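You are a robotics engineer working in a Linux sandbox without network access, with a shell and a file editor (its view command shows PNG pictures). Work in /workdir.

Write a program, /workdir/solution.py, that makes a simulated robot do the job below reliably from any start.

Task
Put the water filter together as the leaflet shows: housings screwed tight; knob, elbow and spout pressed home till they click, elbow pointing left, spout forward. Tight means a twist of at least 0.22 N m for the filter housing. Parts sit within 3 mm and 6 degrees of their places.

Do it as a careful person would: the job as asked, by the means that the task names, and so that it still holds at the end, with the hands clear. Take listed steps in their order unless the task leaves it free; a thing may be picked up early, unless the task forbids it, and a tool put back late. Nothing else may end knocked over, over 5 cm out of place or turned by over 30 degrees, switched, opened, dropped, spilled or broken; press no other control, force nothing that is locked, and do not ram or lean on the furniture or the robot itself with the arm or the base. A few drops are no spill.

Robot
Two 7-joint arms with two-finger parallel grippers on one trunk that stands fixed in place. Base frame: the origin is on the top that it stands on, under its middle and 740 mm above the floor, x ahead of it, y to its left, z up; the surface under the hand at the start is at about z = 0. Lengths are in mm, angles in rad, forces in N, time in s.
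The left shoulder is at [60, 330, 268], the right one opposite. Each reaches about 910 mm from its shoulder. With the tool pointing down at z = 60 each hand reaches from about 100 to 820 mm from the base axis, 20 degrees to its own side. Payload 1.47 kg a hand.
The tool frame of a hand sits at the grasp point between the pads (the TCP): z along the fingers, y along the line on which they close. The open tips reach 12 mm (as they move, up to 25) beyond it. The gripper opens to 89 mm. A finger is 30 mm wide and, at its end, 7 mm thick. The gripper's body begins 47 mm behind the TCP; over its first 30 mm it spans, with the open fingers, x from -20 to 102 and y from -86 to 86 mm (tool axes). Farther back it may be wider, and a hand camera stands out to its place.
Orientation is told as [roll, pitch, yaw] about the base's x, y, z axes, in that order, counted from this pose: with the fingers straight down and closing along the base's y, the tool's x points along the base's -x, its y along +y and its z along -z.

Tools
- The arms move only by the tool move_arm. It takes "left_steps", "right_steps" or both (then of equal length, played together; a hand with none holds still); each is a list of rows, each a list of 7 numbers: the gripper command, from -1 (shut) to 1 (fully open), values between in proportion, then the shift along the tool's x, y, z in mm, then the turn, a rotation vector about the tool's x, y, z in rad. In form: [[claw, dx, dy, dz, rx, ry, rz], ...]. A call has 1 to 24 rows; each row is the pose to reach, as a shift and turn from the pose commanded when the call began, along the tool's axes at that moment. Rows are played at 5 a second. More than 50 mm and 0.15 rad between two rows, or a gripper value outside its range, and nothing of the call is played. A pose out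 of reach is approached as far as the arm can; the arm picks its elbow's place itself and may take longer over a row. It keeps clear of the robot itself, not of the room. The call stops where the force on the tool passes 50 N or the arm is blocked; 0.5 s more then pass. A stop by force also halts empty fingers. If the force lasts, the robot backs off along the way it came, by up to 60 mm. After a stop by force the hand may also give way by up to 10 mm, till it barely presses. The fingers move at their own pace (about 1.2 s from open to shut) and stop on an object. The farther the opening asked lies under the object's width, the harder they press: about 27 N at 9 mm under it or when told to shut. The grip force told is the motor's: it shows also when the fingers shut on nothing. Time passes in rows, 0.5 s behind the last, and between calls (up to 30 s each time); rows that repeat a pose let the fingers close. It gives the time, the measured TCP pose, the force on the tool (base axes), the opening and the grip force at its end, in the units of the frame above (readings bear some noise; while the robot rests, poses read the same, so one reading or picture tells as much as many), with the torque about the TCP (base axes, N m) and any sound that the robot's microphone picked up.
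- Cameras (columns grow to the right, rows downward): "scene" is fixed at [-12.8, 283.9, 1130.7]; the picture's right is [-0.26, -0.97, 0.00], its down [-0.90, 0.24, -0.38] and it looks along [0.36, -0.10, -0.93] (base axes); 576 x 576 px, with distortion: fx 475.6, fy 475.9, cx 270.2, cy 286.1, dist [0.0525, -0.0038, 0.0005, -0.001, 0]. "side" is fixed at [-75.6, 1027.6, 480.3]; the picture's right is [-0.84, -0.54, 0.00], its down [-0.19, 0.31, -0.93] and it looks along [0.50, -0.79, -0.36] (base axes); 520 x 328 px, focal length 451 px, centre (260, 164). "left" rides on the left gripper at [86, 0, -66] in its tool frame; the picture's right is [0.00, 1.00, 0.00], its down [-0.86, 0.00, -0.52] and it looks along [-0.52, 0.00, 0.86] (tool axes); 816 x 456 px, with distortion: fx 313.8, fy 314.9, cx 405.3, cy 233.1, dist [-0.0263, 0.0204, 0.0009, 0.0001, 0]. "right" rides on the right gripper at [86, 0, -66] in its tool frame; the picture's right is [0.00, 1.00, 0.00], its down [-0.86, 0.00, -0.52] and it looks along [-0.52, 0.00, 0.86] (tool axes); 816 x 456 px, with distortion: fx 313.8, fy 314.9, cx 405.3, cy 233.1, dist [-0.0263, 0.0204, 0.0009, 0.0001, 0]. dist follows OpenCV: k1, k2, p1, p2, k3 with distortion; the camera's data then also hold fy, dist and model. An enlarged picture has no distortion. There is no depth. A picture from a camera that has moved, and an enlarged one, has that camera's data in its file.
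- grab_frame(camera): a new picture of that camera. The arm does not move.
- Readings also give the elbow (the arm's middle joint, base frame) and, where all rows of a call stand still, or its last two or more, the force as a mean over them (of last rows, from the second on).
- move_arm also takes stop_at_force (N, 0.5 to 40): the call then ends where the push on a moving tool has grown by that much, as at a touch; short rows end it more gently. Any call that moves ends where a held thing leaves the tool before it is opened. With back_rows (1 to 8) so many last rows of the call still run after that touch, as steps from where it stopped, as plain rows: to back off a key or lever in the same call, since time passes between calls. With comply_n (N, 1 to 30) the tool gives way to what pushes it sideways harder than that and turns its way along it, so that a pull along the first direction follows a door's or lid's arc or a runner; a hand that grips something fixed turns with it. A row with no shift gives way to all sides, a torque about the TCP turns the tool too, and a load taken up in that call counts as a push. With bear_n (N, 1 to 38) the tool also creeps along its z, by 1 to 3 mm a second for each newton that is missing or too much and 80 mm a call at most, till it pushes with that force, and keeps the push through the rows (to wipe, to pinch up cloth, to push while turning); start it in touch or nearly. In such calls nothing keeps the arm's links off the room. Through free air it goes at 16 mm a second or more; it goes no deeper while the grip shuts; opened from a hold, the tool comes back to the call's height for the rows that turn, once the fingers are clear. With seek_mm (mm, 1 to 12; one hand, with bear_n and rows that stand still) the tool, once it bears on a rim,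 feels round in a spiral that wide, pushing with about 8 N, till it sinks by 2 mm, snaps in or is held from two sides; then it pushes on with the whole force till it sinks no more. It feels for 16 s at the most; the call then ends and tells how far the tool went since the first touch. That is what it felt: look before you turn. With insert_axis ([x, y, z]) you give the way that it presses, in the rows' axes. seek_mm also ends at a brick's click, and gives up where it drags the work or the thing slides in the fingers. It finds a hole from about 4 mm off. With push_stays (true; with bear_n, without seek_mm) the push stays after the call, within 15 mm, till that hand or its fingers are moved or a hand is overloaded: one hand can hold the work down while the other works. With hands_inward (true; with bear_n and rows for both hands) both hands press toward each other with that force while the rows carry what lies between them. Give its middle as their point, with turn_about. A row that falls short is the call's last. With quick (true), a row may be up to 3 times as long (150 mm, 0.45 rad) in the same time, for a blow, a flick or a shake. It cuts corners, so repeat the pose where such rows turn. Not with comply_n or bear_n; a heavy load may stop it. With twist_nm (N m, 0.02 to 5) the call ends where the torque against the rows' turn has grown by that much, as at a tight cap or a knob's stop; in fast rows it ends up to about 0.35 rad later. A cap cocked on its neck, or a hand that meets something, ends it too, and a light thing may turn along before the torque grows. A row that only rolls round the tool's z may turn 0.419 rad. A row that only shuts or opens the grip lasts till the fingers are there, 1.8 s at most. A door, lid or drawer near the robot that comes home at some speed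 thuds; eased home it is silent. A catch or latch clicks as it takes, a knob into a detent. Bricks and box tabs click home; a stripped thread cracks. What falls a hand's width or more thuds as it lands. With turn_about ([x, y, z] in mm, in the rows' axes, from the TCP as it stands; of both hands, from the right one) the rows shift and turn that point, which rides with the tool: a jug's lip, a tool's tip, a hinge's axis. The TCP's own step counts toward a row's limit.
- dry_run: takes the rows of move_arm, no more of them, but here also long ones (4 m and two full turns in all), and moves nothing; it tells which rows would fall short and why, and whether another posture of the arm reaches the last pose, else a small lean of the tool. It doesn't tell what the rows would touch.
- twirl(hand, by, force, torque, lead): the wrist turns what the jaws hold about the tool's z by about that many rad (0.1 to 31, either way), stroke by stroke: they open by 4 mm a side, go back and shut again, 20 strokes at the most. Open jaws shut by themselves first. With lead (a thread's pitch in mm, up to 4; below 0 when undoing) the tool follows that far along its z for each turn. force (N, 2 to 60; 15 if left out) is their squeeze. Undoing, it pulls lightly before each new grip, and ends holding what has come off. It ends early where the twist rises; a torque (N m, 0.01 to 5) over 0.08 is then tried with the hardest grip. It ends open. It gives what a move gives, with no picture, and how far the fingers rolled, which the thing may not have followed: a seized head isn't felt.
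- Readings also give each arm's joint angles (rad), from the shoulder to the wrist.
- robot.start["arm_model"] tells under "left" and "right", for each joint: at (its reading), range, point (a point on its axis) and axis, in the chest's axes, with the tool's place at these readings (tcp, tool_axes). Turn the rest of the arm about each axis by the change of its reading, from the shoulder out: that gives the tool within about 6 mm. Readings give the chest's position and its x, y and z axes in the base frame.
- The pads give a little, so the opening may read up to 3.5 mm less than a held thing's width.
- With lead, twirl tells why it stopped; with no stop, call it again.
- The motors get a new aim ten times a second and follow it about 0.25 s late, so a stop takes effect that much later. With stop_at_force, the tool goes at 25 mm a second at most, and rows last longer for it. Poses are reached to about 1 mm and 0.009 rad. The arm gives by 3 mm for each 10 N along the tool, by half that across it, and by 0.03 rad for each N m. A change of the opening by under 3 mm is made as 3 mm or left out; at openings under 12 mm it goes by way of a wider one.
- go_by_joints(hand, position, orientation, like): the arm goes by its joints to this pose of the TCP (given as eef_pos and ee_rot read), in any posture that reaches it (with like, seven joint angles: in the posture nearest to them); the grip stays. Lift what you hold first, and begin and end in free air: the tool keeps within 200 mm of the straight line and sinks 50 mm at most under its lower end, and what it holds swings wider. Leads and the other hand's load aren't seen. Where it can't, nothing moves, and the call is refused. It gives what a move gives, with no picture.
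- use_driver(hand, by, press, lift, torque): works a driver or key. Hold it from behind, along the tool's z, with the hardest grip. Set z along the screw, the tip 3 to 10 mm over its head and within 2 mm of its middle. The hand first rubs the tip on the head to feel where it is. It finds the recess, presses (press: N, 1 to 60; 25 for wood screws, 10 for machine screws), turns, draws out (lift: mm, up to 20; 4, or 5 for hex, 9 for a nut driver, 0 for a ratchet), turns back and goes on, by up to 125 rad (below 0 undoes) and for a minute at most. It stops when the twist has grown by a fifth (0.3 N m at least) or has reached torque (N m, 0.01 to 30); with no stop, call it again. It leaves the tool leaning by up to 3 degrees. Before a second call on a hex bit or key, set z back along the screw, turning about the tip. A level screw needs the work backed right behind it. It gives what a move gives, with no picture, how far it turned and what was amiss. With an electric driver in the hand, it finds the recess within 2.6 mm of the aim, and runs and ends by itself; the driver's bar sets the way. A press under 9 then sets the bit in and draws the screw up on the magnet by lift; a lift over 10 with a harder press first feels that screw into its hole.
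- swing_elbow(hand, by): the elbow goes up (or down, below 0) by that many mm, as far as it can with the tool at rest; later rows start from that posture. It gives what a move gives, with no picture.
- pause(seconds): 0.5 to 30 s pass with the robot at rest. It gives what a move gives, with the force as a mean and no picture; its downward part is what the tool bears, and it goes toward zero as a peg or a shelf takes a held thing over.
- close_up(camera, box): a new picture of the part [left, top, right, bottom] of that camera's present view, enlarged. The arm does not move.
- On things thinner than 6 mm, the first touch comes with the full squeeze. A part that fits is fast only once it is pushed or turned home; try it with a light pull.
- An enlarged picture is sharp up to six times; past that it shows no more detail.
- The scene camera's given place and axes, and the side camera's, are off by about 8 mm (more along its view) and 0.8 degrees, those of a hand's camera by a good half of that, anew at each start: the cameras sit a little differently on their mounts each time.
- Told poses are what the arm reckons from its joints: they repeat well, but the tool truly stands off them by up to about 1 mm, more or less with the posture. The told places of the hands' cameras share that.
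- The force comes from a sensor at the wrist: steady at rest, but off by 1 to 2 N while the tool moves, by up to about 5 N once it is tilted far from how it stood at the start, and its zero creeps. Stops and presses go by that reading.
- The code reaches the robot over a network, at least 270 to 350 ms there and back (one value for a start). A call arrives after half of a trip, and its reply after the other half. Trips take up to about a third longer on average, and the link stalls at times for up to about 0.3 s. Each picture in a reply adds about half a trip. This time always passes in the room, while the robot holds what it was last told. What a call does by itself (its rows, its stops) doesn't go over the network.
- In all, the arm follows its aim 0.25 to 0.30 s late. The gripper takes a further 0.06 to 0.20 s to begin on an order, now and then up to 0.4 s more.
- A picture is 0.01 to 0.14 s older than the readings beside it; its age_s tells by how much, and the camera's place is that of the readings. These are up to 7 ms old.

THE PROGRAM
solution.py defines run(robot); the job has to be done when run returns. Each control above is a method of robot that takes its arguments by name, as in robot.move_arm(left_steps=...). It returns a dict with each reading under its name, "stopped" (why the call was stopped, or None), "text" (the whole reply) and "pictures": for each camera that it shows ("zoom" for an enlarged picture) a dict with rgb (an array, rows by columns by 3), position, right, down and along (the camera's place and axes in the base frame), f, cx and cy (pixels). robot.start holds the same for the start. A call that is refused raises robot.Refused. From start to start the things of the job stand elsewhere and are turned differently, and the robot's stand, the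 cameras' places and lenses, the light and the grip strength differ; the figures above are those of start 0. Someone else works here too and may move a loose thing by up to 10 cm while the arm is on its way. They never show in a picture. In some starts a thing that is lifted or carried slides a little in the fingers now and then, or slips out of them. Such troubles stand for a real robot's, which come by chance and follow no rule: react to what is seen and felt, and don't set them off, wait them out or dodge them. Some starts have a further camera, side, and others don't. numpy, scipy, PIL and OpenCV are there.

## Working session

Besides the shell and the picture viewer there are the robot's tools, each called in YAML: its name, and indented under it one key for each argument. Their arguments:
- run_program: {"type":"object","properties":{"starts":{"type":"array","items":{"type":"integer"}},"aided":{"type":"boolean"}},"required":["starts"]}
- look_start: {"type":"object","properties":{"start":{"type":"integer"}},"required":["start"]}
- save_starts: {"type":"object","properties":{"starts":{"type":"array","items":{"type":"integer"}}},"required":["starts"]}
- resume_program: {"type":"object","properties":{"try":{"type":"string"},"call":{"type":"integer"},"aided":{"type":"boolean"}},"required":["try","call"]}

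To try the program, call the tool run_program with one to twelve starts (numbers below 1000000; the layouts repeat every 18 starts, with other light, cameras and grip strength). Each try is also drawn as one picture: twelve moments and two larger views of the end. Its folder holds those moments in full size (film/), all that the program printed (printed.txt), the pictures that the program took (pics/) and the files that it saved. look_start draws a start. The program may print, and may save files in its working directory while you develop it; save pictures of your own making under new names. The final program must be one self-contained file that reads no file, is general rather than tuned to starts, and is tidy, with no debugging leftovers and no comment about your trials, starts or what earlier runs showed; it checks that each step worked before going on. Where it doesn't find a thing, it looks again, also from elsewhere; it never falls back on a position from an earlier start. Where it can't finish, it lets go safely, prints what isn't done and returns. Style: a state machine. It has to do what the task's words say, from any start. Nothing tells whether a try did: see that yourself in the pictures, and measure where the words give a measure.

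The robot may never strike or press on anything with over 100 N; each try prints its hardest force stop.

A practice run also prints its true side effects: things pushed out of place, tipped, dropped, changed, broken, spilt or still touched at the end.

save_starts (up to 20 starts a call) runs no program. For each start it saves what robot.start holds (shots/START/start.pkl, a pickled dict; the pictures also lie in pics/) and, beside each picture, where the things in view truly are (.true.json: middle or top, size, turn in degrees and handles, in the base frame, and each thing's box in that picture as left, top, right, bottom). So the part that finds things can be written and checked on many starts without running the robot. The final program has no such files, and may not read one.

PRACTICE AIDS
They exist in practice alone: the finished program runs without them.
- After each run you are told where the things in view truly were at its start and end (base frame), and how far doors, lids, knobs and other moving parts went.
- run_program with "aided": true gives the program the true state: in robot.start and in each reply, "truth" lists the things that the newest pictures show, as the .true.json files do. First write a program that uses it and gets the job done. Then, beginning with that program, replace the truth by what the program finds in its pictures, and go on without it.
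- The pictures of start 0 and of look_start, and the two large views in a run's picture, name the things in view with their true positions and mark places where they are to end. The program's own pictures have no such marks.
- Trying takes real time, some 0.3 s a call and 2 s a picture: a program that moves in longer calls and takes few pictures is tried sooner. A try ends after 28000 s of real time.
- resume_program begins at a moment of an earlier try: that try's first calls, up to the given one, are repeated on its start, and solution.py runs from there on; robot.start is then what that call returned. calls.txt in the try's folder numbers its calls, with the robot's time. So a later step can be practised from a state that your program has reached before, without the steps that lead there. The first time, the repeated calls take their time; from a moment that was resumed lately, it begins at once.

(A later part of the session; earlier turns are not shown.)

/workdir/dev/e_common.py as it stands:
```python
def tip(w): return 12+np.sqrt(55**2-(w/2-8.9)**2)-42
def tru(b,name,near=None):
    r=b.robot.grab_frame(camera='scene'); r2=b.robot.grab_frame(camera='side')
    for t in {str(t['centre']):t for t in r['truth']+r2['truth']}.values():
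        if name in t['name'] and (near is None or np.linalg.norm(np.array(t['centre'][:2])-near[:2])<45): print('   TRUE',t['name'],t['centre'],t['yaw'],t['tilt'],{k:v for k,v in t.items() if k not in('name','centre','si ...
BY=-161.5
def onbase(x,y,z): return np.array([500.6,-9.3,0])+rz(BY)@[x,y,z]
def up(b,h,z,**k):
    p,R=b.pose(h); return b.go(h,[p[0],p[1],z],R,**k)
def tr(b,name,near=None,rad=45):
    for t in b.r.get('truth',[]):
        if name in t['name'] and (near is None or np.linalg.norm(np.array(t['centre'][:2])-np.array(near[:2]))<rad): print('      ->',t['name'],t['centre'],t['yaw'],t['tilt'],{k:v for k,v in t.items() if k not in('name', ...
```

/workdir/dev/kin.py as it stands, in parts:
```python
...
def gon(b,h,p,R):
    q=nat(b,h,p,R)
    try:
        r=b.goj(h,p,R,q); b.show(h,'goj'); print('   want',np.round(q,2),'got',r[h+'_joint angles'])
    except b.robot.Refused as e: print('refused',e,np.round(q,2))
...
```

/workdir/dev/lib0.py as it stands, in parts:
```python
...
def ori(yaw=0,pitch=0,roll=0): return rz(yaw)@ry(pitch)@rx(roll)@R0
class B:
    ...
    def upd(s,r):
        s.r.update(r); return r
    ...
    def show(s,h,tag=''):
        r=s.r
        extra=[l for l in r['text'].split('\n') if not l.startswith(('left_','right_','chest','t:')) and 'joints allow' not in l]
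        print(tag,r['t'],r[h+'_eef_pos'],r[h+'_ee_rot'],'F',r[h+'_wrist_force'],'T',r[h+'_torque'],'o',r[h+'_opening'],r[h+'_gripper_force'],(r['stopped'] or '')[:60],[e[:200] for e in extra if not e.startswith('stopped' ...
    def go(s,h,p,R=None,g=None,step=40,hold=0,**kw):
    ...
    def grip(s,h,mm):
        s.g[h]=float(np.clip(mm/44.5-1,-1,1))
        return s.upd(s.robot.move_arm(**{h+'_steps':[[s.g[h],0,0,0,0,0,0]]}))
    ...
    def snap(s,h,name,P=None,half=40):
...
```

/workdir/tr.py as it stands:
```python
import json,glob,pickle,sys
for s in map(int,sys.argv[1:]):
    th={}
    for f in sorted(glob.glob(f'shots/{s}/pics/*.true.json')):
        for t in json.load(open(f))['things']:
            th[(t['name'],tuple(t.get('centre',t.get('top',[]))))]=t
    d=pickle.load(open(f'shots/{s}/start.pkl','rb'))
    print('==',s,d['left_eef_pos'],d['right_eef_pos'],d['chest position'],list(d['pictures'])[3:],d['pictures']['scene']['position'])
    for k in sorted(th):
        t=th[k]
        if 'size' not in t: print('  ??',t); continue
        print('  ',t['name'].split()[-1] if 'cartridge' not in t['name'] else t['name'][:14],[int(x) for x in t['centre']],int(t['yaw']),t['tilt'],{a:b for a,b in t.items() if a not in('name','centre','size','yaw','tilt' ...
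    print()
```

View /workdir/start0/pics/000_scene.png

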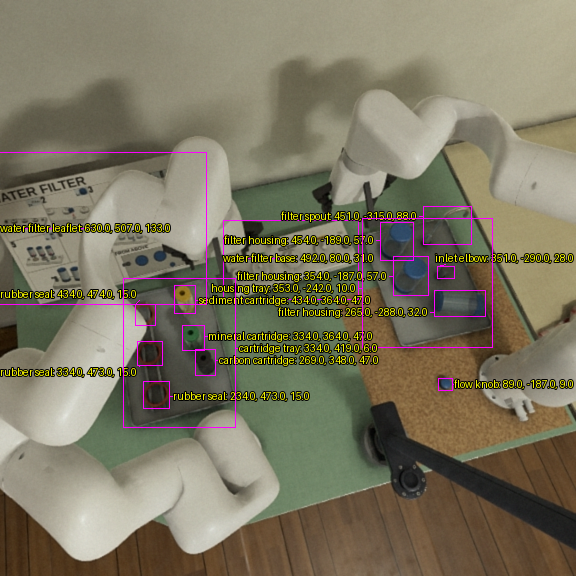

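```bash
cd /workdir; ls runs pics shots/9/pics; cat runs/010_start9/calls.txt | tail -30 | cut -c1-160; python3 tr.py 0 1 2 3 4 5 6 7 8 10 11 12 13 14 15 16 17 | sed 's/ 0 ;/;/g; s/   / /g'
```

```text
pics:
a.png
leaf.png
m0.png
m1.png

runs:
002_start0
003_start0
004_start9
005_start9
006_start9
007_start9
008_start9
009_start9
010_start9

shots/9/pics:
000_left.json
000_left.png
000_left.true.json
000_right.json
000_right.png
000_right.true.json
000_scene.json
000_scene.png
000_scene.true.json
000_side.json
000_side.png
000_side.true.json
36 66.0 s go_by_joints
37 67.7 s move_arm
38 69.3 s move_arm
39 71.0 s move_arm
40 71.3 s grab_frame
41 72.6 s move_arm
42 73.8 s move_arm
43 75.1 s move_arm
44 79.7 s go_by_joints
45 81.3 s move_arm
46 81.7 s grab_frame
47 85.1 s move_arm
48 85.5 s grab_frame
49 87.1 s move_arm
50 88.3 s move_arm
51 88.7 s grab_frame
52 90.5 s move_arm
53 94.9 s go_by_joints
54 96.6 s move_arm
55 98.3 s move_arm
56 100.0 s move_arm
57 101.9 s move_arm
58 106.2 s go_by_joints
59 108.1 s move_arm
60 108.4 s grab_frame
61 112.1 s move_arm
62 114.0 s move_arm
63 115.7 s move_arm
64 117.2 s move_arm
65 122.8 s go_by_joints
== 0 [375.5, 269.0, 356.2] [462.4, -25.6, 281.7] [-0.1, 0.1, 268.1] ['side'] [ -12.8  283.9 1130.7]
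 carbon cartrid [269, 348, 47] -118; cartridge tray [334, 419, 6] -90; housing [265, -288, 32] -20 90 ; housing [354, -187, 57] -1; housing [454, -189, 57] -1; spout [451, -315, 88] -2 2 ; knob [89, -187, 9] 145; tray [353, -242, 10] -91; elbow [351, -290, 28] 89; mineral cartri [334, 364, 47] 0; seal [234, 473, 15] 0; seal [334, 473, 15] 0; seal [434, 474, 15] 0; sediment cartr [434, 364, 47] 0; base [492, 80, 31] 93; leaflet [630, 507, 133] -88;
== 1 [462.1, -20.6, 259.7] [68.7, -730.2, 343.0] [-0.1, 0.1, 268.1] ['side'] [ 258.2 -524.1 1135.3]
 carbon cartrid [152, 46, 47] -108; cartridge tray [237, 53, 6] -93;  ?? {'name': 'checked napkin', 'centre': [30.0, -919.0, 17.0], 'corners': [[49.0, -808.0, 2.0], [-30.0, -808.0, 3.0], [3.0, -995.0, 3.0], [98.0, -957.0, 11.0]], 'top_z': 54.0, 'own_corners': [[-23.0, -916.0, 25.0], [39.0, -1007.0, 3.0], [6.0, -961.0, 32.0], [-30.0, -808.0, 3.0]], 'lies_open': 0.19, 'box': [431, 212, 494, 253]}
 housing [33, -543, 28] -103 90 ; housing [258, -577, 57] -6; housing [357, -587, 57] -6; spout [344, -712, 88] -6 2 ; knob [109, -617, 13] 92; elbow [247, -679, 28] 84; mineral cartri [233, -2, 47] -3; seal [140, 114, 15] -3; seal [240, 108, 15] -3; seal [340, 102, 15] -3; sediment cartr [333, -8, 47] -3; base [375, -284, 31] 24; leaflet [530, 97, 133] -87;
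== 2 [388.3, -49.7, 338.1] [186.2, -709.9, 271.2] [0.1, -0.0, 268.1] ['side'] [ 171.9 -224.3 1191.5]
 carbon cartrid [216, -7, 47] -132; cartridge tray [347, 45, 6] -92;  ?? {'name': 'checked napkin', 'centre': [130.0, -919.0, 17.0], 'corners': [[149.0, -808.0, 2.0], [70.0, -808.0, 3.0], [103.0, -995.0, 3.0], [198.0, -957.0, 11.0]], 'top_z': 54.0, 'own_corners': [[77.0, -916.0, 25.0], [139.0, -1007.0, 3.0], [106.0, -961.0, 32.0], [70.0, -808.0, 3.0]], 'lies_open': 0.19, 'box': [359, 89, 397, 113]}
 housing [103, -624, 28] 84 90 ; housing [358, -479, 57] 5; housing [458, -469, 57] 5; spout [469, -595, 88] 5 2 ; knob [239, -546, 13] 94; tray [363, -534, 10] -85; elbow [368, -582, 28] 95; mineral cartri [345, -10, 47] -2; seal [248, 102, 15] -2; seal [348, 99, 15] -2; seal [448, 96, 15] -2; sediment cartr [445, -13, 47] -2; base [455, -240, 31] -174;
== 3 [433.5, 162.2, 272.7] [403.1, -226.5, 317.8] [0.1, 0.1, 268.0] ['side'] [  28.4 -129.6 1432.5]
 carbon cartrid [170, 119, 43] -38; cartridge tray [351, 299, 6] -94; housing [245, -346, 32] -79 90 ; housing [331, -323, 57] 20; housing [425, -289, 57] 20; spout [468, -407, 88] 20 2 ; knob [276, -417, 13] 126; tray [350, -375, 10] -70; elbow [366, -420, 28] 110; mineral cartri [347, 244, 47] -4; seal [255, 360, 15] -4; seal [355, 354, 15] -4; seal [454, 347, 15] -4; sediment cartr [447, 238, 47] -4; base [523, -37, 31] 32; leaflet [637, 345, 133] -90;
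== 4 [437.5, 150.2, 288.4] [341.7, -191.6, 337.4] [0.2, -0.0, 268.0] ['side'] [-165.5 38.7 1438.5]
 carbon cartrid [269, 229, 47] -8; cartridge tray [347, 277, 6] -80; housing [232, -373, 32] -133 90 ; housing [340, -325, 57] 0; housing [440, -325, 57] 0; spout [440, -451, 88] 0 2 ; knob [213, -432, 13] -166; tray [340, -380, 10] -90; elbow [340, -428, 28] 90; mineral cartri [357, 223, 47] 10; seal [239, 312, 15] 10; seal [337, 331, 15] 10; seal [435, 349, 15] 10; sediment cartr [455, 241, 47] 10; base [431, -62, 31] -127; leaflet [640, 345, 133] -90;
== 5 [462.2, -14.4, 302.3] [68.4, -730.4, 335.1] [0.0, 0.1, 268.0] ['side'] [ 6.6 -282.9 1172.5]
 carbon cartrid [300, -7, 47] -92; cartridge tray [359, 37, 6] -93;  ?? {'name': 'checked napkin', 'centre': [130.0, -919.0, 17.0], 'corners': [[149.0, -808.0, 2.0], [70.0, -808.0, 3.0], [103.0, -995.0, 3.0], [198.0, -957.0, 11.0]], 'top_z': 54.0, 'own_corners': [[77.0, -916.0, 25.0], [139.0, -1007.0, 3.0], [106.0, -961.0, 32.0], [70.0, -808.0, 3.0]], 'lies_open': 0.19, 'box': [151, 313, 195, 328]}
 housing [95, -482, 28] -112 90 ; housing [340, -525, 57] 0; housing [440, -525, 57] 0; spout [440, -651, 88] 0 2 ; knob [242, -539, 13] -141; elbow [340, -628, 28] 90; mineral cartri [357, -18, 47] -3; seal [262, 97, 15] -3; seal [362, 92, 15] -3; seal [462, 87, 15] -3; sediment cartr [457, -23, 47] -3; base [486, -234, 31] -24; leaflet [640, 145, 133] -90;
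== 6 [387.4, -56.4, 314.8] [368.4, -412.5, 336.3] [-0.2, 0.1, 268.0] ['side'] [ 179.1 -668.7 1422.7]
 carbon cartrid [221, 19, 47] 93; cartridge tray [351, 48, 6] -93; housing [112, -550, 28] -110 90 ; housing [359, -493, 57] -3; housing [459, -498, 57] -3; spout [452, -624, 88] -3 2 ; knob [295, -555, 13] 47; tray [356, -548, 10] -93; elbow [354, -597, 28] 87; mineral cartri [348, -7, 47] -3; seal [255, 109, 15] -3; seal [355, 103, 15] -3; seal [454, 97, 15] -3; sediment cartr [448, -13, 47] -3; base [553, -279, 31] -173; leaflet [638, 137, 133] -92;
== 7 [414.6, 205.4, 266.3] [375.7, -111.0, 297.0] [0.0, 0.1, 268.0] ['side'] [  63.1  -86.3 1095.3]
 carbon cartrid [296, 341, 47] -34; cartridge tray [368, 369, 6] -90; housing [271, -342, 32] -9 90 ; housing [358, -242, 57] 3; housing [458, -237, 57] 3; spout [464, -363, 88] 3 2 ; knob [66, -214, 9] 145; tray [361, -297, 10] -87; elbow [363, -346, 28] 93; mineral cartri [368, 314, 47] 0; seal [268, 423, 15] 0; seal [368, 423, 15] 0; seal [468, 424, 15] 0; sediment cartr [468, 314, 47] 0; base [538, 7, 31] 22; leaflet [642, 421, 133] -90;
== 8 [453.5, 95.2, 277.0] [389.5, -248.9, 347.5] [-0.1, 0.0, 268.0] ['side'] [ -99.  -142.9 1440.5]
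 carbon cartrid [244, 259, 47] 36; cartridge tray [345, 290, 6] -82; housing [243, -288, 57] -70; housing [354, -346, 57] -13; housing [452, -368, 57] -13; spout [424, -491, 88] -13 2 ; knob [200, -395, 13] -107; tray [342, -400, 10] -103; elbow [332, -447, 28] 77; mineral cartri [353, 235, 47] 8; seal [238, 329, 15] 8; seal [337, 344, 15] 8; seal [436, 358, 15] 8; sediment cartr [452, 250, 47] 8; base [497, -94, 31] 159; leaflet [643, 334, 133] -90;
== 10 [386.4, -63.2, 287.4] [68.4, -730.6, 340.7] [0.2, -0.1, 267.9] ['side'] [-99.5 -39.  782.6]
 carbon cartrid [174, 24, 47] 14; cartridge tray [257, 44, 6] -95;  ?? {'name': 'checked napkin', 'centre': [30.0, -919.0, 17.0], 'corners': [[49.0, -808.0, 2.0], [-30.0, -808.0, 3.0], [3.0, -995.0, 3.0], [98.0, -957.0, 11.0]], 'top_z': 54.0, 'own_corners': [[-23.0, -916.0, 25.0], [39.0, -1007.0, 3.0], [6.0, -961.0, 32.0], [-30.0, -808.0, 3.0]], 'lies_open': 0.19}
 housing [165, -510, 32] -107 90 ; housing [254, -527, 57] -4; housing [354, -533, 57] -4; spout [345, -659, 88] -4 2 ; knob [50, -615, 9] 60; elbow [247, -630, 28] 86; mineral cartri [252, -11, 47] -5; seal [163, 107, 15] -5; seal [262, 98, 15] -5; seal [362, 89, 15] -5; sediment cartr [352, -20, 47] -5; base [338, -270, 31] 38; leaflet [543, 159, 133] -90;
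== 11 [457.1, -72.1, 258.9] [68.3, -730.7, 328.8] [-0.0, -0.1, 268.2] ['side'] [-103.6  -37.7  778.9]
 carbon cartrid [129, 32, 47] -106; cartridge tray [256, 45, 6] -89;  ?? {'name': 'checked napkin', 'centre': [30.0, -919.0, 17.0], 'corners': [[49.0, -808.0, 2.0], [-30.0, -808.0, 3.0], [3.0, -995.0, 3.0], [98.0, -957.0, 11.0]], 'top_z': 54.0, 'own_corners': [[-23.0, -916.0, 25.0], [39.0, -1007.0, 3.0], [6.0, -961.0, 32.0], [-30.0, -808.0, 3.0]], 'lies_open': 0.19}
 housing [170, -582, 32] -28 90 ; housing [237, -508, 57] 8; housing [336, -494, 57] 8; spout [354, -619, 88] 8 2 ; knob [198, -619, 13] -74; elbow [252, -611, 28] 98; mineral cartri [256, -10, 47] 1; seal [155, 99, 15] 1; seal [255, 100, 15] 1; seal [355, 101, 15] 1; sediment cartr [356, -9, 47] 1; base [438, -257, 31] -24; leaflet [540, 145, 133] -90;
== 12 [408.7, 217.0, 323.9] [383.3, -80.5, 290.5] [0.0, 0.1, 268.1] ['side'] [ 111.1  114.2 1163.8]
 carbon cartrid [205, 257, 47] -25; cartridge tray [338, 350, 6] -87; housing [257, -303, 32] -25 90 ; housing [362, -240, 57] -9; housing [460, -256, 57] -9; spout [440, -381, 88] -9 2 ; knob [129, -220, 9] 137; tray [353, -295, 10] -99; elbow [345, -342, 28] 81; mineral cartri [341, 295, 47] 3; seal [236, 399, 15] 3; seal [336, 404, 15] 3; seal [436, 409, 15] 3; sediment cartr [441, 300, 47] 3; base [475, 9, 31] 27; leaflet [632, 469, 133] -92;
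== 13 [456.2, -75.7, 277.0] [358.8, -511.7, 316.8] [0.0, 0.1, 268.0] ['side'] [ 204.1 15.2 1137.4]
 carbon cartrid [163, -25, 43] -6; cartridge tray [353, 48, 6] -96; housing [97, -551, 28] -89 90 ; housing [357, -498, 57] 3; housing [457, -492, 57] 3; spout [463, -618, 88] 3 2 ; knob [237, -595, 13] 70; tray [360, -552, 10] -87; elbow [363, -601, 28] 93; mineral cartri [348, -6, 47] -6; seal [259, 113, 15] -6; seal [359, 103, 15] -6; seal [458, 93, 15] -6; sediment cartr [447, -16, 47] -6; base [528, -262, 31] -164; leaflet [640, 145, 133] -90;
== 14 [392.5, 244.6, 288.0] [448.6, -114.3, 287.6] [0.0, -0.1, 267.9] ['side'] [ -23.7  158.3 1462.1]
 carbon cartrid [234, 321, 47] -28; cartridge tray [336, 338, 6] -95; housing [220, -189, 57] -141; housing [346, -230, 57] -6; housing [445, -240, 57] -6; spout [432, -365, 88] -6 2 ; knob [196, -285, 13] -79; tray [340, -285, 10] -96; elbow [335, -333, 28] 84; mineral cartri [332, 283, 47] -5; seal [241, 401, 15] -5; seal [340, 393, 15] -5; seal [440, 385, 15] -5; sediment cartr [431, 275, 47] -5; base [528, 23, 31] -157; leaflet [636, 464, 133] -89;
== 15 [454.4, -87.0, 286.0] [186.4, -709.7, 312.5] [-0.1, -0.1, 268.0] ['side'] [ 251.3 -400.3 1155. ]
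 carbon cartrid [243, -50, 47] 55; cartridge tray [345, 39, 6] -95;  ?? {'name': 'checked napkin', 'centre': [130.0, -919.0, 17.0], 'corners': [[149.0, -808.0, 2.0], [70.0, -808.0, 3.0], [103.0, -995.0, 3.0], [198.0, -957.0, 11.0]], 'top_z': 54.0, 'own_corners': [[77.0, -916.0, 25.0], [139.0, -1007.0, 3.0], [106.0, -961.0, 32.0], [70.0, -808.0, 3.0]], 'lies_open': 0.19}
 housing [261, -612, 32] -29 90 ; housing [354, -501, 57] -2; housing [454, -505, 57] -2; spout [450, -631, 88] -2 2 ; knob [101, -609, 9] -12; elbow [351, -605, 28] 88; mineral cartri [341, -15, 47] -5; seal [250, 102, 15] -5; seal [350, 94, 15] -5; seal [449, 86, 15] -5; sediment cartr [440, -23, 47] -5; base [517, -303, 31] -163; leaflet [640, 145, 133] -90;
== 16 [342.4, 189.9, 344.3] [376.7, -106.8, 298.6] [0.0, 0.2, 268.1] ['side'] [ -61.2  101.8 1461.5]
 carbon cartrid [292, 352, 47] 100; cartridge tray [346, 362, 6] -86; housing [276, -257, 32] -10 90 ; housing [340, -225, 57] 0; housing [440, -225, 57] 0; spout [440, -351, 88] 0 2 ; knob [152, -256, 9] 34; tray [340, -280, 10] -90; elbow [340, -328, 28] 90; mineral cartri [350, 308, 47] 4; seal [242, 410, 15] 4; seal [342, 417, 15] 4; seal [441, 424, 15] 4; sediment cartr [449, 315, 47] 4; base [475, -44, 31] -173;
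== 17 [409.4, 216.1, 278.5] [449.8, -108.8, 273.5] [0.0, -0.2, 268.0] ['side'] [  79.8  3.  1115. ]
 carbon cartrid [265, 286, 47] 19; cartridge tray [347, 374, 6] -83; housing [256, -223, 32] -102 90 ; housing [339, -229, 57] 2; housing [439, -227, 57] 2; spout [442, -353, 88] 1 2 ; knob [210, -286, 13] -166; tray [341, -284, 10] -88; elbow [342, -333, 28] 92; mineral cartri [353, 320, 47] 7; seal [241, 417, 15] 7; seal [340, 429, 15] 7; seal [439, 441, 15] 7; sediment cartr [452, 332, 47] 7; base [507, -19, 31] -165; leaflet [642, 445, 133] -90;
```

View /workdir/pics/leaf.png

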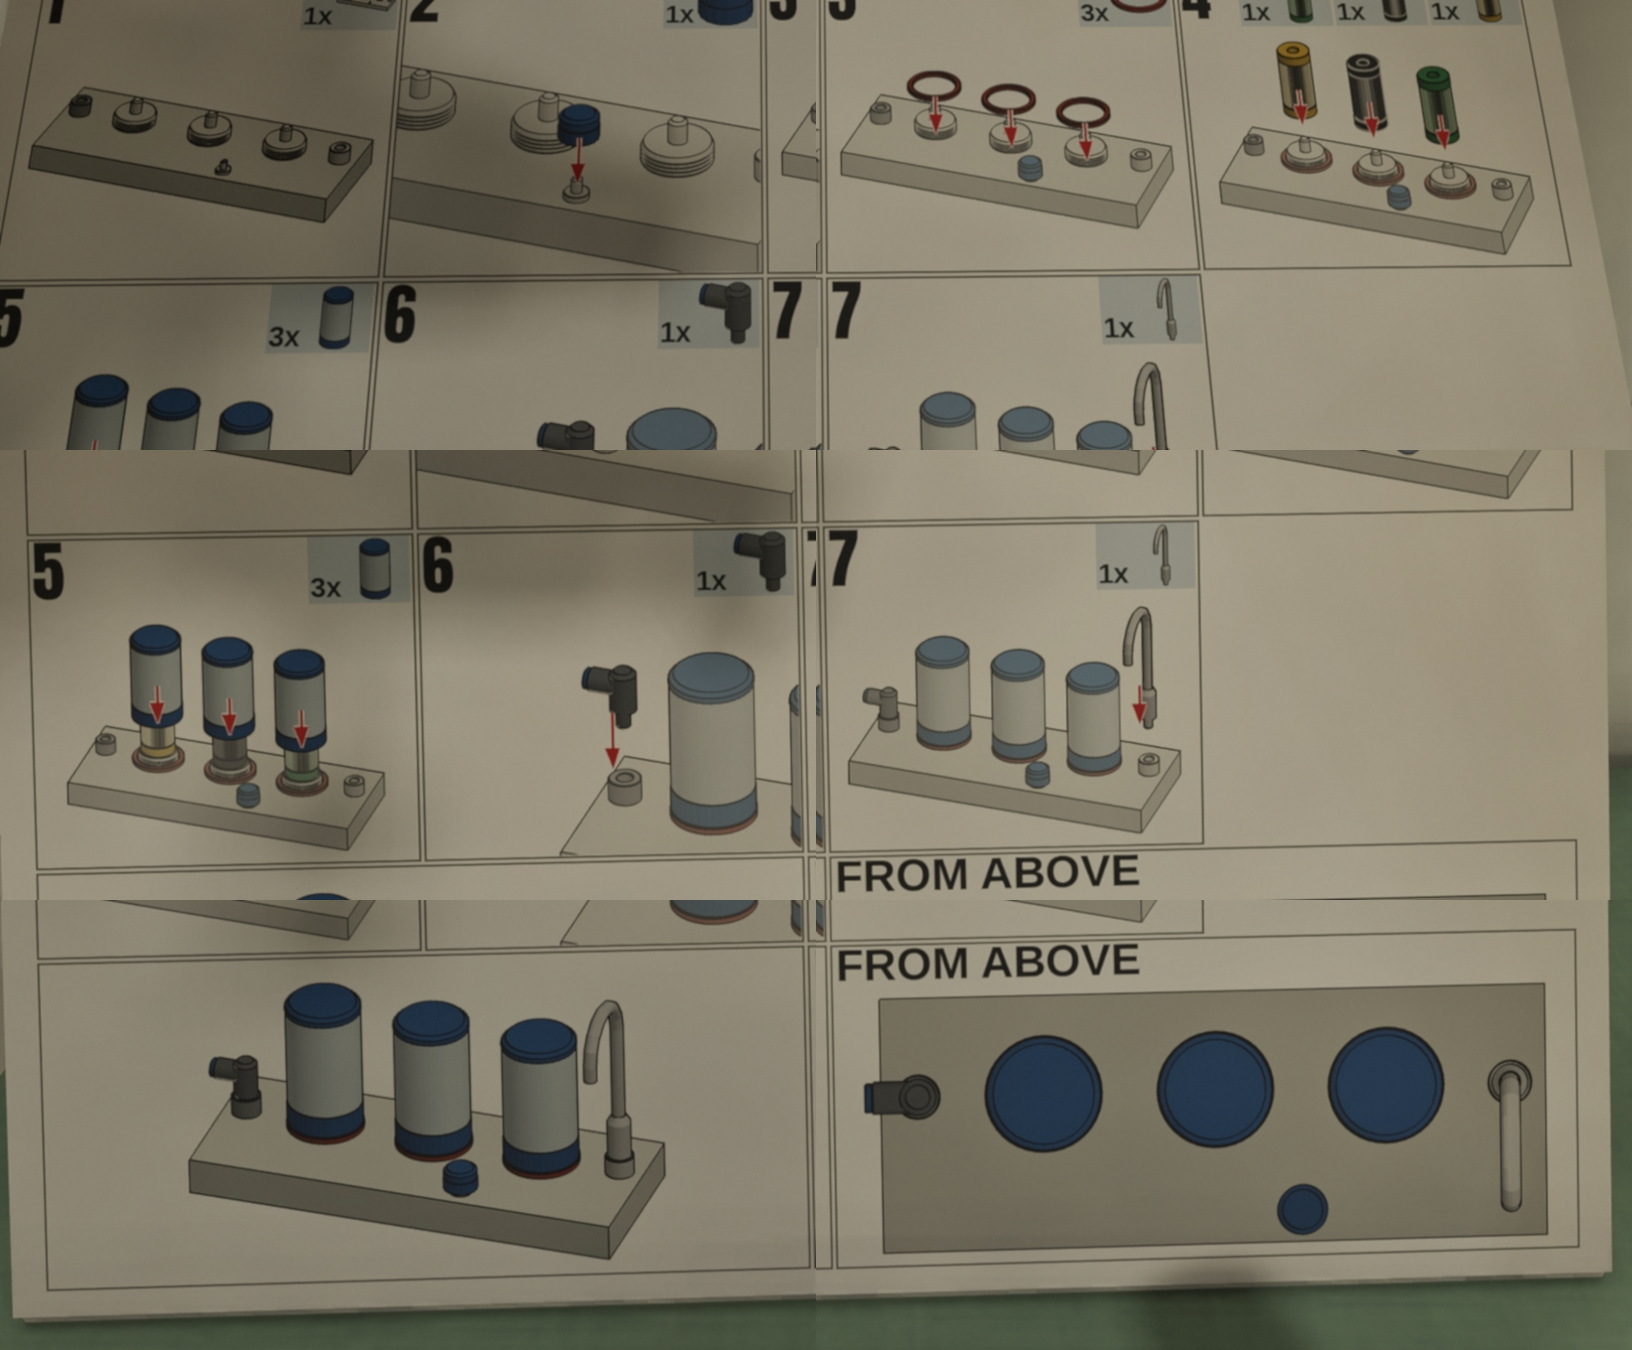

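```bash
cd /workdir; cat > dev/e7.py <<'EOF'
def run(robot):
    b=B(robot)
    h='left'
    R=ori(180-8)
    P=onbase(85,14,0)
    gon(b,h,[334,330,220],R); b.grip(h,60); up(b,h,65+tip(38)); b.grip(h,20); b.show(h,'cart'); up(b,h,250)
    R=ori(BY+90)
    gon(b,h,[P[0],P[1],250],R); b.go(h,[P[0],P[1],62+15+61+tip(38)],R,hold=2); b.show(h,'hover'); b.snap(h,'carth'); tr(b,'mineral')
    b.go(h,[P[0],P[1],36+61+tip(38)],R,step=3,stop_at_force=8); b.show(h,'press'); tr(b,'mineral')
    b.grip(h,60); up(b,h,250); tr(b,'mineral'); tr(b,'base')
    gon(b,'left',[250,560,330],ori(150))
    h='right'
    R=ori(183)
    gon(b,h,[321,-222,220],R); b.grip(h,80); up(b,h,109-30+tip(56)); b.grip(h,40); b.show(h,'hous'); up(b,h,300)
    R=ori(180)
    gon(b,h,[P[0],P[1],300],R); b.go(h,[P[0],P[1],132+8+75+tip(56)],R,hold=2); b.show(h,'hover'); b.snap(h,'hh'); tr(b,'housing',P)
    b.go(h,[P[0],P[1],60+75+tip(56)],R,step=4,stop_at_force=4); b.show(h,'press'); tr(b,'housing',P);b.snap(h,'hh2')
    b.go(h,[P[0],P[1],36+75+tip(56)],R,step=1.5,stop_at_force=5); b.show(h,'press'); tr(b,'housing',P);b.snap(h,'hh3'); tr(b,'housing',P)
    for i in range(4):
        r=b.upd(robot.twirl(hand=h,by=6.3,force=25,torque=0.3,lead=3)); b.show(h,'twirl'); print(r[h+'_joint angles']); b.snap(h,f'ht{i}'); tr(b,'housing',P); tr(b,'base')
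EOF
cd dev; cat lib0.py kin.py e_common.py e7.py | sed 's/b.show(h,.goj.); print.*$/pass/' > ../solution.py; tail -3 ../runs/010_start9/calls.txt; grep -n "" ../runs/010_start9/printed.txt | tail -8 | cut -c1-200
```

```text
63 115.7 s move_arm
64 117.2 s move_arm
65 122.8 s go_by_joints
39:hover 108.1 [505.2, -22.7, 162.1] [0.0, 0.001, -1.244] F [0.0, -0.1, -0.6] T [0.01, 0.0, 0.01] o 37.6 28.1  
40:      -> carbon cartridge [506.0, -21.0, 120.0] 102.0 1 
41:press 112.1 [504.8, -23.4, 131.0] [-0.005, -0.003, -1.246] F [-0.9, -1.7, 0.5] T [0.02, 0.1, 0.01] o 37.6 27.7 stopped in row 13 (left hand): the force on the tool changed 
42:      -> carbon cartridge [506.0, -22.0, 89.0] 102.0 0 
43:press 114.0 [505.3, -23.4, 131.0] [-0.007, -0.004, -1.246] F [-0.8, -1.2, 0.9] T [0.01, 0.0, 0.0] o 37.6 27.7 stopped in row 4 (left hand): the force on the tool changed  
44:      -> carbon cartridge [506.0, -22.0, 89.0] 102.0 1 
45:      -> carbon cartridge [505.0, -22.0, 89.0] 101.0 0 
46:      -> water filter base [501.0, -9.0, 31.0] -161.0 0 
```

resume_program:
  try: "010_start9"
  call: 65
  aided: true

```text
start 9: the program ran to its end; ended at 260 s after 32 calls; force stops 0; side effects: none; picture: runs/011_start9/film.png
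truly, at the start (base frame, mm): water filter base middle [501.0, -9.0, 31.0], turned -161.0 degrees; rubber seal middle [250.0, 452.0, 15.0], turned -8.0 degrees; sediment cartridge middle [433.0, 316.0, 47.0], turned -8.0 degrees; rubber seal middle [349.0, 438.0, 15.0], turned -8.0 degrees; carbon cartridge middle [275.0, 337.0, 47.0], turned -13.0 degrees; rubber seal middle [448.0, 425.0, 15.0], turned -8.0 degrees; mineral cartridge middle [334.0, 330.0, 47.0], turned -8.0 degrees; filter housing middle [221.0, -226.0, 57.0], turned 3.0 degrees; filter housing middle [321.0, -222.0, 57.0], turned 3.0 degrees; filter housing middle [421.0, -217.0, 57.0], turned 3.0 degrees; filter spout middle [427.0, -343.0, 88.0], turned 3.0 degrees; inlet elbow middle [326.0, -325.0, 28.0], turned 93.0 degrees; flow knob middle [280.0, -325.0, 13.0], turned -7.0 degrees; cartridge tray middle [341.0, 384.0, 6.0], turned -98.0 degrees; water filter leaflet middle [640.0, 445.0, 133.0], turned -90.0 degrees; housing tray middle [324.0, -277.0, 10.0], turned -87.0 degrees
truly, at the end (base frame, mm): water filter base middle [501.0, -10.0, 31.0], turned -161.0 degrees; rubber seal middle [251.0, 450.0, 15.0], turned -8.0 degrees; sediment cartridge middle [432.0, 312.0, 47.0], turned -8.0 degrees; rubber seal middle [349.0, 436.0, 15.0], turned -8.0 degrees; carbon cartridge middle [506.0, -22.0, 89.0], turned 101.0 degrees; rubber seal middle [424.0, -50.0, 34.0], turned 111.0 degrees; mineral cartridge middle [425.0, -50.0, 89.0], turned 100.0 degrees; filter housing middle [221.0, -226.0, 57.0], turned 3.0 degrees; filter housing middle [425.0, -50.0, 89.0], turned -15.0 degrees; filter housing middle [421.0, -217.0, 57.0], turned 3.0 degrees; filter spout middle [427.0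, -343.0, 88.0], turned 3.0 degrees; inlet elbow middle [326.0, -325.0, 28.0], turned 93.0 degrees; flow knob middle [280.0, -325.0, 13.0], turned -7.0 degrees; housing tray middle [324.0, -277.0, 10.0], turned -87.0 degrees; cartridge tray middle [341.0, 381.0, 6.0], turned -98.0 degrees
0.2, -0.8] T [0.03, 0.03, 0.0] o 37.6 27.9  
      -> mineral cartridge [426.0, -49.0, 119.0] 100.0 1 
press 142.1 [424.0, -49.6, 132.2] [-0.004, 0.002, -1.25] F [-1.1, 0.4, 0.6] T [0.06, 0.06, 0.0] o 37.6 27.2 stopped in row 13 (left hand): the force on the tool changed 
      -> mineral cartridge [425.0, -50.0, 89.0] 100.0 1 
      -> mineral cartridge [425.0, -49.0, 89.0] 100.0 0 
      -> water filter base [501.0, -9.0, 31.0] -161.0 0 
hous 157.7 [320.7, -221.7, 101.2] [0.003, 0.002, -3.093] F [-0.2, 0.8, 0.5] T [-0.06, -0.01, 0.0] o 56.1 27.6  
hover 163.3 [425.1, -49.8, 236.4] [-0.002, 0.005, -3.14] F [0.0, 0.4, -0.9] T [-0.06, 0.0, 0.0] o 56.1 28.1  
      -> filter housing [426.0, -50.0, 190.0] -4.0 0 
press 168.7 [424.5, -49.2, 157.1] [-0.002, 0.005, -3.141] F [-0.1, 0.4, -0.9] T [-0.07, -0.02, -0.01] o 56.1 28.1  
      -> filter housing [426.0, -49.0, 111.0] -4.0 0 
press 172.6 [424.1, -49.8, 141.6] [0.003, -0.005, -3.14] F [-0.3, 0.6, 0.4] T [-0.08, -0.01, 0.02] o 56.1 28.4 stopped in row 12 (right hand): the force on the tool change 
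      -> filter housing [425.0, -50.0, 96.0] -4.0 0 
      -> filter housing [425.0, -50.0, 96.0] -4.0 0 
twirl 202.3 [424.7, -49.8, 138.8] [0.009, -0.012, 3.107] F [0.1, 0.5, 0.4] T [-0.07, 0.01, 0.0] o 70.0 0.1  ['fingers rolled: 6.301', 'strokes: 4']
[0.49, 0.094, 0.166, 2.201, -0.019, 0.862, 0.703]
      -> filter housing [425.0, -50.0, 93.0] -6.0 0 
      -> water filter base [501.0, -10.0, 31.0] -161.0 0 
twirl 232.6 [425.0, -50.0, 136.2] [0.007, -0.009, 3.094] F [0.0, 0.2, 0.4] T [-0.04, 0.0, 0.0] o 70.0 0.0  ['fingers rolled: 6.301', 'strokes: 4']
[0.435, 0.098, 0.223, 2.206, -0.028, 0.852, 0.723]
      -> filter housing [425.0, -50.0, 90.0] -8.0 0 
      -> water filter base [501.0, -10.0, 31.0] -161.0 0 
twirl 245.7 [426.0, -50.1, 136.2] [0.0, -0.009, 3.021] F [0.1, 0.1, 0.7] T [-0.02, 0.02, 0.0] o 70.0 0.1 the twist at the wrist rose to the torque asked for ['fingers rolled: 0.017', 'strokes: 2']
[0.433, 0.096, 0.22, 2.21, -0.019, 0.845, 0.785]
      -> filter housing [425.0, -50.0, 89.0] -14.0 0 
      -> water filter base [501.0, -10.0, 31.0] -161.0 0 
twirl 259.0 [425.8, -49.7, 136.1] [0.0, -0.01, 3.033] F [0.4, 0.0, 0.6] T [0.0, 0.06, 0.0] o 70.0 0.0 the twist at the wrist rose to the torque asked for ['fingers rolled: 0.0', 'strokes: 2']
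[0.433, 0.098, 0.222, 2.208, -0.019, 0.846, 0.775]
      -> filter housing [425.0, -50.0, 89.0] -15.0 0 
      -> water filter base [501.0, -10.0, 31.0] -161.0 0
```

View /workdir/runs/011_start9/film.png

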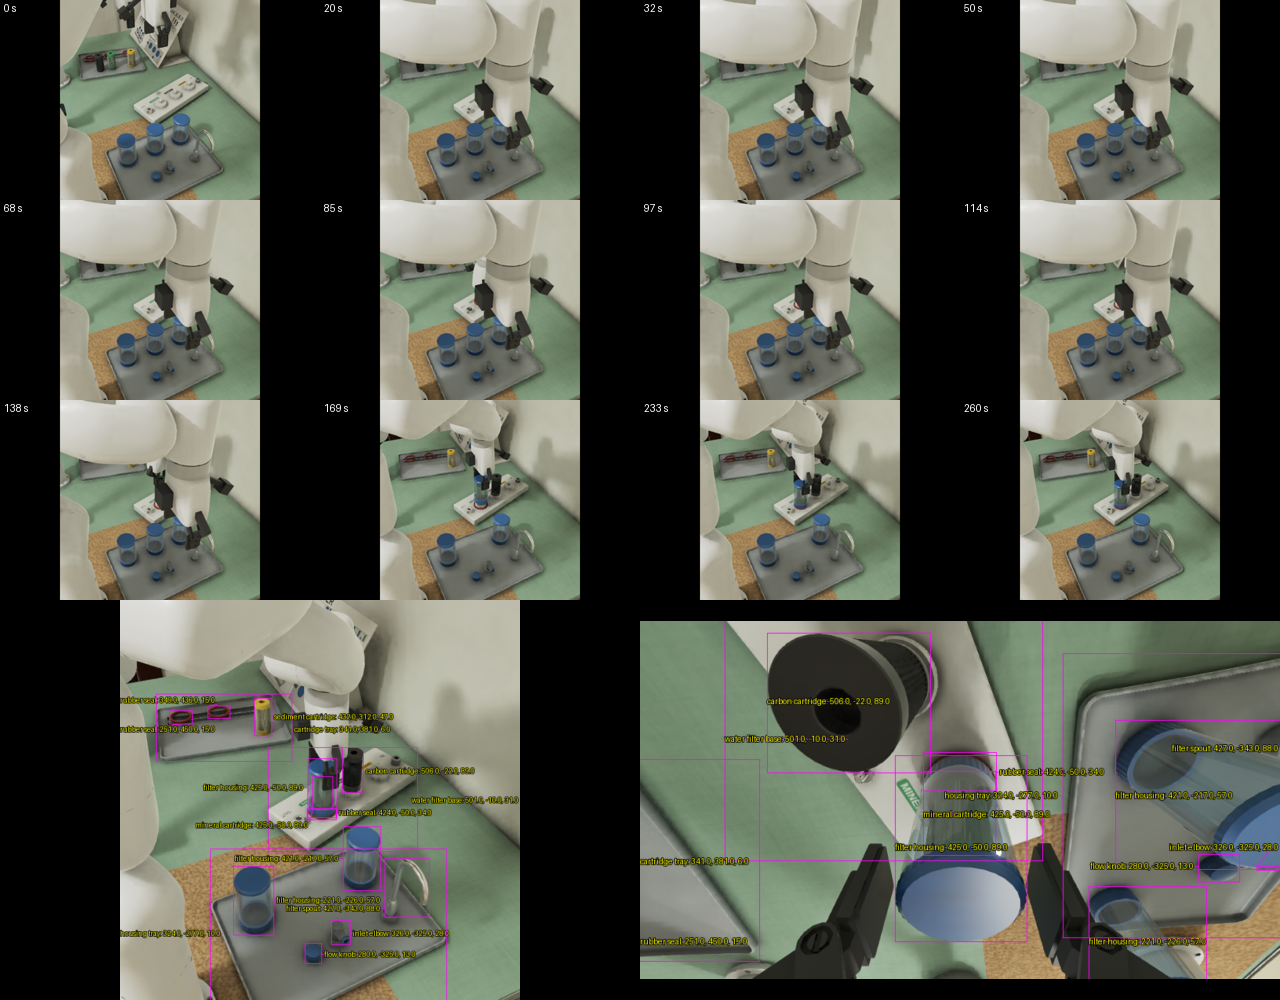

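```bash
cd /workdir; tail -14 runs/011_start9/calls.txt; ls runs/011_start9/film
```

```text
84 163.3 s move_arm
85 163.6 s grab_frame
86 168.7 s move_arm
87 169.1 s grab_frame
88 172.6 s move_arm
89 172.9 s grab_frame
90 202.3 s twirl
91 202.7 s grab_frame
92 232.6 s twirl
93 233.0 s grab_frame
94 245.7 s twirl
95 246.0 s grab_frame
96 259.0 s twirl
97 259.3 s grab_frame
00_0s.png
01_20s.png
02_32s.png
03_50s.png
04_68s.png
05_85s.png
06_97s.png
07_114s.png
08_138s.png
09_169s.png
10_233s.png
11_260s.png
```

```bash
cd /workdir; cat > dev/e8.py <<'EOF'
def run(robot):
    b=B(robot); h='right'; b.g[h]=40/44.5-1
    b.upd(robot.pause(seconds=.5)); b.show(h,'start')
    P=onbase(85,14,0)
    def rows(a,n,dz=0): return [[b.g[h],0,0,dz*k/n,0,0,a*k/n] for k in range(1,n+1)]
    def mv(r,**k): return b.upd(robot.move_arm(right_steps=r,**k))
    for i in range(8):
        r=mv(rows(2.0,10),bear_n=4,twist_nm=.08); b.show(h,'turn')
        if r['stopped']: break
        b.grip(h,66); mv(rows(-2.0,5)); b.grip(h,40); b.show(h,'  regrip')
    for i in range(22):
        r=mv(rows(.05,1)+rows(.05,1)*2); print(i,r['right_joint angles'][6],r['right_ee_rot'][2],r['right_torque'],r['right_wrist_force'],r['stopped'],[l for l in r['text'].split('\n') if 'heard' in l],[(t['name'][-7:],t['yaw'],t['centre']) for t in r['truth'] if 'base' in t['name'] or ('g' in t['name'][-1] and t['centre'][2]>80)])
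EOF
cd dev; cat lib0.py kin.py e_common.py e8.py | sed 's/b.show(h,.goj.); print.*$/pass/' > ../solution.py
```

```text
(no output)
```

resume_program:
  try: "011_start9"
  call: 89
  aided: true

```text
start 9: the program ran to its end; ended at 259 s after 48 calls; force stops 0; side effects: wf housing1 is still touched; picture: runs/012_start9/film.png
truly, at the start (base frame, mm): water filter base middle [501.0, -9.0, 31.0], turned -161.0 degrees; rubber seal middle [250.0, 452.0, 15.0], turned -8.0 degrees; sediment cartridge middle [433.0, 316.0, 47.0], turned -8.0 degrees; rubber seal middle [349.0, 438.0, 15.0], turned -8.0 degrees; carbon cartridge middle [275.0, 337.0, 47.0], turned -13.0 degrees; rubber seal middle [448.0, 425.0, 15.0], turned -8.0 degrees; mineral cartridge middle [334.0, 330.0, 47.0], turned -8.0 degrees; filter housing middle [221.0, -226.0, 57.0], turned 3.0 degrees; filter housing middle [321.0, -222.0, 57.0], turned 3.0 degrees; filter housing middle [421.0, -217.0, 57.0], turned 3.0 degrees; filter spout middle [427.0, -343.0, 88.0], turned 3.0 degrees; inlet elbow middle [326.0, -325.0, 28.0], turned 93.0 degrees; flow knob middle [280.0, -325.0, 13.0], turned -7.0 degrees; cartridge tray middle [341.0, 384.0, 6.0], turned -98.0 degrees; water filter leaflet middle [640.0, 445.0, 133.0], turned -90.0 degrees; housing tray middle [324.0, -277.0, 10.0], turned -87.0 degrees
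truly, at the end (base frame, mm): water filter base middle [501.0, -10.0, 31.0], turned -161.0 degrees; rubber seal middle [251.0, 450.0, 15.0], turned -8.0 degrees; sediment cartridge middle [432.0, 312.0, 47.0], turned -8.0 degrees; rubber seal middle [349.0, 436.0, 15.0], turned -8.0 degrees; carbon cartridge middle [505.0, -22.0, 89.0], turned 101.0 degrees; rubber seal middle [424.0, -50.0, 34.0], turned 109.0 degrees; mineral cartridge middle [425.0, -50.0, 89.0], turned 108.0 degrees; filter housing middle [221.0, -226.0, 57.0], turned 3.0 degrees; filter housing middle [425.0, -50.0, 89.0], turned -14.0 degrees; filter housing middle [421.0, -217.0, 57.0], turned 3.0 degrees; filter spout middle [427.0, -343.0, 88.0], turned 3.0 degrees; inlet elbow middle [326.0, -325.0, 28.0], turned 93.0 degrees; flow knob middle [280.0, -325.0, 13.0], turned -7.0 degrees; housing tray middle [324.0, -277.0, 10.0], turned -87.0 degrees; cartridge tray middle [341.0, 381.0, 6.0], turned -98.0 degrees
), ('housing', -9.0, [425.0, -50.0, 89.0])]
5 1.534 2.281 [-0.47, 0.39, 0.34] [1.0, -1.8, 2.7] None [] [('er base', -161.0, [501.0, -10.0, 31.0]), ('housing', -10.0, [425.0, -50.0, 89.0])]
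6 1.573 2.24 [0.31, -0.36, 0.62] [3.3, -0.4, 0.5] None [] [('er base', -161.0, [501.0, -10.0, 31.0]), ('housing', -10.0, [425.0, -50.0, 89.0])]
7 1.62 2.194 [0.4, -0.24, 0.83] [0.4, 0.5, 0.5] None [] [('er base', -161.0, [501.0, -10.0, 31.0]), ('housing', -11.0, [425.0, -50.0, 89.0])]
8 1.665 2.147 [0.03, 0.06, 0.91] [0.5, 0.6, 0.5] None [] [('er base', -161.0, [501.0, -10.0, 31.0]), ('housing', -11.0, [425.0, -50.0, 89.0])]
9 1.719 2.096 [0.25, -0.15, 1.04] [-2.3, -1.5, 2.6] None [] [('er base', -161.0, [501.0, -10.0, 31.0]), ('housing', -12.0, [425.0, -50.0, 89.0])]
10 1.759 2.054 [0.06, 0.04, 1.11] [2.2, 1.0, 0.4] None [] [('er base', -161.0, [501.0, -10.0, 31.0]), ('housing', -12.0, [425.0, -50.0, 89.0])]
11 1.827 1.995 [-0.05, -0.03, 0.64] [1.4, 3.3, 0.6] None [] [('er base', -161.0, [501.0, -10.0, 31.0]), ('housing', -12.0, [425.0, -50.0, 89.0])]
12 1.885 1.934 [-0.09, 0.3, 0.55] [3.9, 0.6, 0.5] None [] [('er base', -161.0, [501.0, -10.0, 31.0]), ('housing', -12.0, [425.0, -50.0, 89.0])]
13 1.932 1.884 [0.09, -0.43, 0.33] [1.7, 2.3, 0.5] None [] [('er base', -161.0, [501.0, -10.0, 31.0]), ('housing', -13.0, [425.0, -50.0, 89.0])]
14 1.979 1.834 [0.09, -0.16, 0.55] [0.2, -0.5, 0.8] None [] [('er base', -161.0, [501.0, -10.0, 31.0]), ('housing', -13.0, [425.0, -50.0, 89.0])]
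15 2.032 1.78 [-0.1, 0.44, 0.49] [1.7, -2.9, 2.1] None [] [('er base', -161.0, [501.0, -10.0, 31.0]), ('housing', -13.0, [425.0, -50.0, 89.0])]
16 2.072 1.738 [0.0, 0.02, 0.52] [1.6, -1.9, 0.5] None [] [('er base', -161.0, [501.0, -10.0, 31.0]), ('housing', -13.0, [425.0, -50.0, 89.0])]
17 2.128 1.686 [-0.21, 0.57, 0.56] [2.6, 2.6, 0.9] None [] [('er base', -161.0, [501.0, -10.0, 31.0]), ('housing', -13.0, [425.0, -50.0, 89.0])]
18 2.182 1.634 [0.16, -0.04, 0.51] [3.3, 2.8, 0.5] None [] [('er base', -161.0, [501.0, -10.0, 31.0]), ('housing', -13.0, [425.0, -50.0, 89.0])]
19 2.222 1.59 [0.09, 0.34, 0.87] [1.3, 2.5, 1.4] None [] [('er base', -161.0, [501.0, -10.0, 31.0]), ('housing', -13.0, [425.0, -50.0, 89.0])]
20 2.257 1.555 [0.11, 0.25, 1.21] [2.6, 2.1, 0.5] None [] [('er base', -161.0, [501.0, -10.0, 31.0]), ('housing', -13.0, [425.0, -50.0, 89.0])]
21 2.321 1.491 [-0.13, -0.36, 0.65] [2.0, 1.3, 0.6] None [] [('er base', -161.0, [501.0, -10.0, 31.0]), ('housing', -14.0, [425.0, -50.0, 89.0])]
```

```bash
cd /workdir; head -18 runs/012_start9/printed.txt | cut -c1-330
```

```text
start 174.6 [424.2, -50.0, 140.4] [0.004, -0.007, 3.14] F [-0.2, 0.4, 0.5] T [-0.05, -0.01, 0.01] o 56.1 27.8  
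turn 177.9 [424.9, -49.5, 139.5] [0.004, 0.0, 1.135] F [0.5, 2.1, 4.5] T [-0.09, 0.05, 0.02] o 56.1 28.0  
  regrip 183.6 [424.2, -49.9, 137.8] [0.005, -0.005, 3.138] F [-0.3, -0.5, 0.8] T [-0.1, -0.03, 0.01] o 55.4 27.9  
turn 186.4 [424.7, -49.6, 136.8] [0.003, 0.002, 1.14] F [1.0, 2.1, 2.4] T [0.09, -0.1, 0.02] o 55.4 28.4  
  regrip 191.2 [424.7, -49.8, 135.6] [0.005, -0.007, 3.136] F [-0.3, -0.1, 0.7] T [-0.11, -0.01, -0.02] o 55.1 27.8  
turn 195.3 [424.6, -50.1, 134.7] [0.004, -0.002, 1.138] F [-0.2, -1.5, 3.0] T [0.19, -0.13, 0.04] o 55.1 28.1  
  regrip 200.3 [424.2, -49.8, 133.3] [0.003, -0.002, 3.138] F [0.1, 0.8, 0.8] T [-0.04, 0.03, -0.01] o 54.8 28.4  
turn 204.0 [424.7, -49.8, 132.5] [0.004, 0.0, 1.138] F [-1.3, -0.2, 3.2] T [0.17, -0.09, 0.04] o 54.8 28.2  
  regrip 209.1 [424.1, -50.0, 131.0] [0.005, -0.004, 3.138] F [-0.6, -0.2, 0.9] T [-0.05, -0.01, 0.02] o 55.1 27.9  
turn 211.9 [424.8, -49.4, 129.9] [0.004, 0.002, 1.136] F [0.4, 2.0, 3.2] T [0.25, 0.15, 0.03] o 55.1 28.8  
  regrip 217.0 [423.5, -49.8, 128.3] [0.009, -0.003, -3.142] F [0.5, 0.2, 0.4] T [0.32, 0.19, 0.03] o 55.4 27.8  
turn 219.9 [424.8, -49.0, 127.6] [0.004, 0.0, 1.136] F [2.6, 2.2, 1.8] T [0.07, -0.11, 0.03] o 55.4 28.1  
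  regrip 224.8 [423.7, -50.1, 125.7] [0.005, -0.005, 3.136] F [0.0, 0.2, 0.5] T [-0.08, -0.07, -0.03] o 56.1 27.8  
turn 226.8 [424.1, -49.8, 125.5] [0.005, -0.003, 2.564] F [2.1, 2.0, 0.4] T [-0.3, 0.31, 0.02] o 56.1 28.1 stopped in row 4 (right hand): the torque grew by the amount 
0 1.293 2.522 [0.43, -0.35, 0.0] [-0.3, -0.8, 0.4] None [] [('er base', -161.0, [501.0, -10.0, 31.0]), ('housing', -5.0, [425.0, -50.0, 89.0])]
1 1.34 2.475 [-0.47, 0.3, 0.2] [0.1, -0.3, 2.4] None [] [('er base', -161.0, [501.0, -10.0, 31.0]), ('housing', -7.0, [425.0, -50.0, 89.0])]
2 1.381 2.435 [-0.33, 0.19, 0.52] [1.6, -0.4, 1.0] None [] [('er base', -161.0, [501.0, -10.0, 31.0]), ('housing', -9.0, [425.0, -50.0, 89.0])]
3 1.435 2.382 [0.08, -0.14, 0.47] [0.6, 0.7, 0.5] None [] [('er base', -161.0, [501.0, -10.0, 31.0]), ('housing', -9.0, [425.0, -50.0, 89.0])]
```

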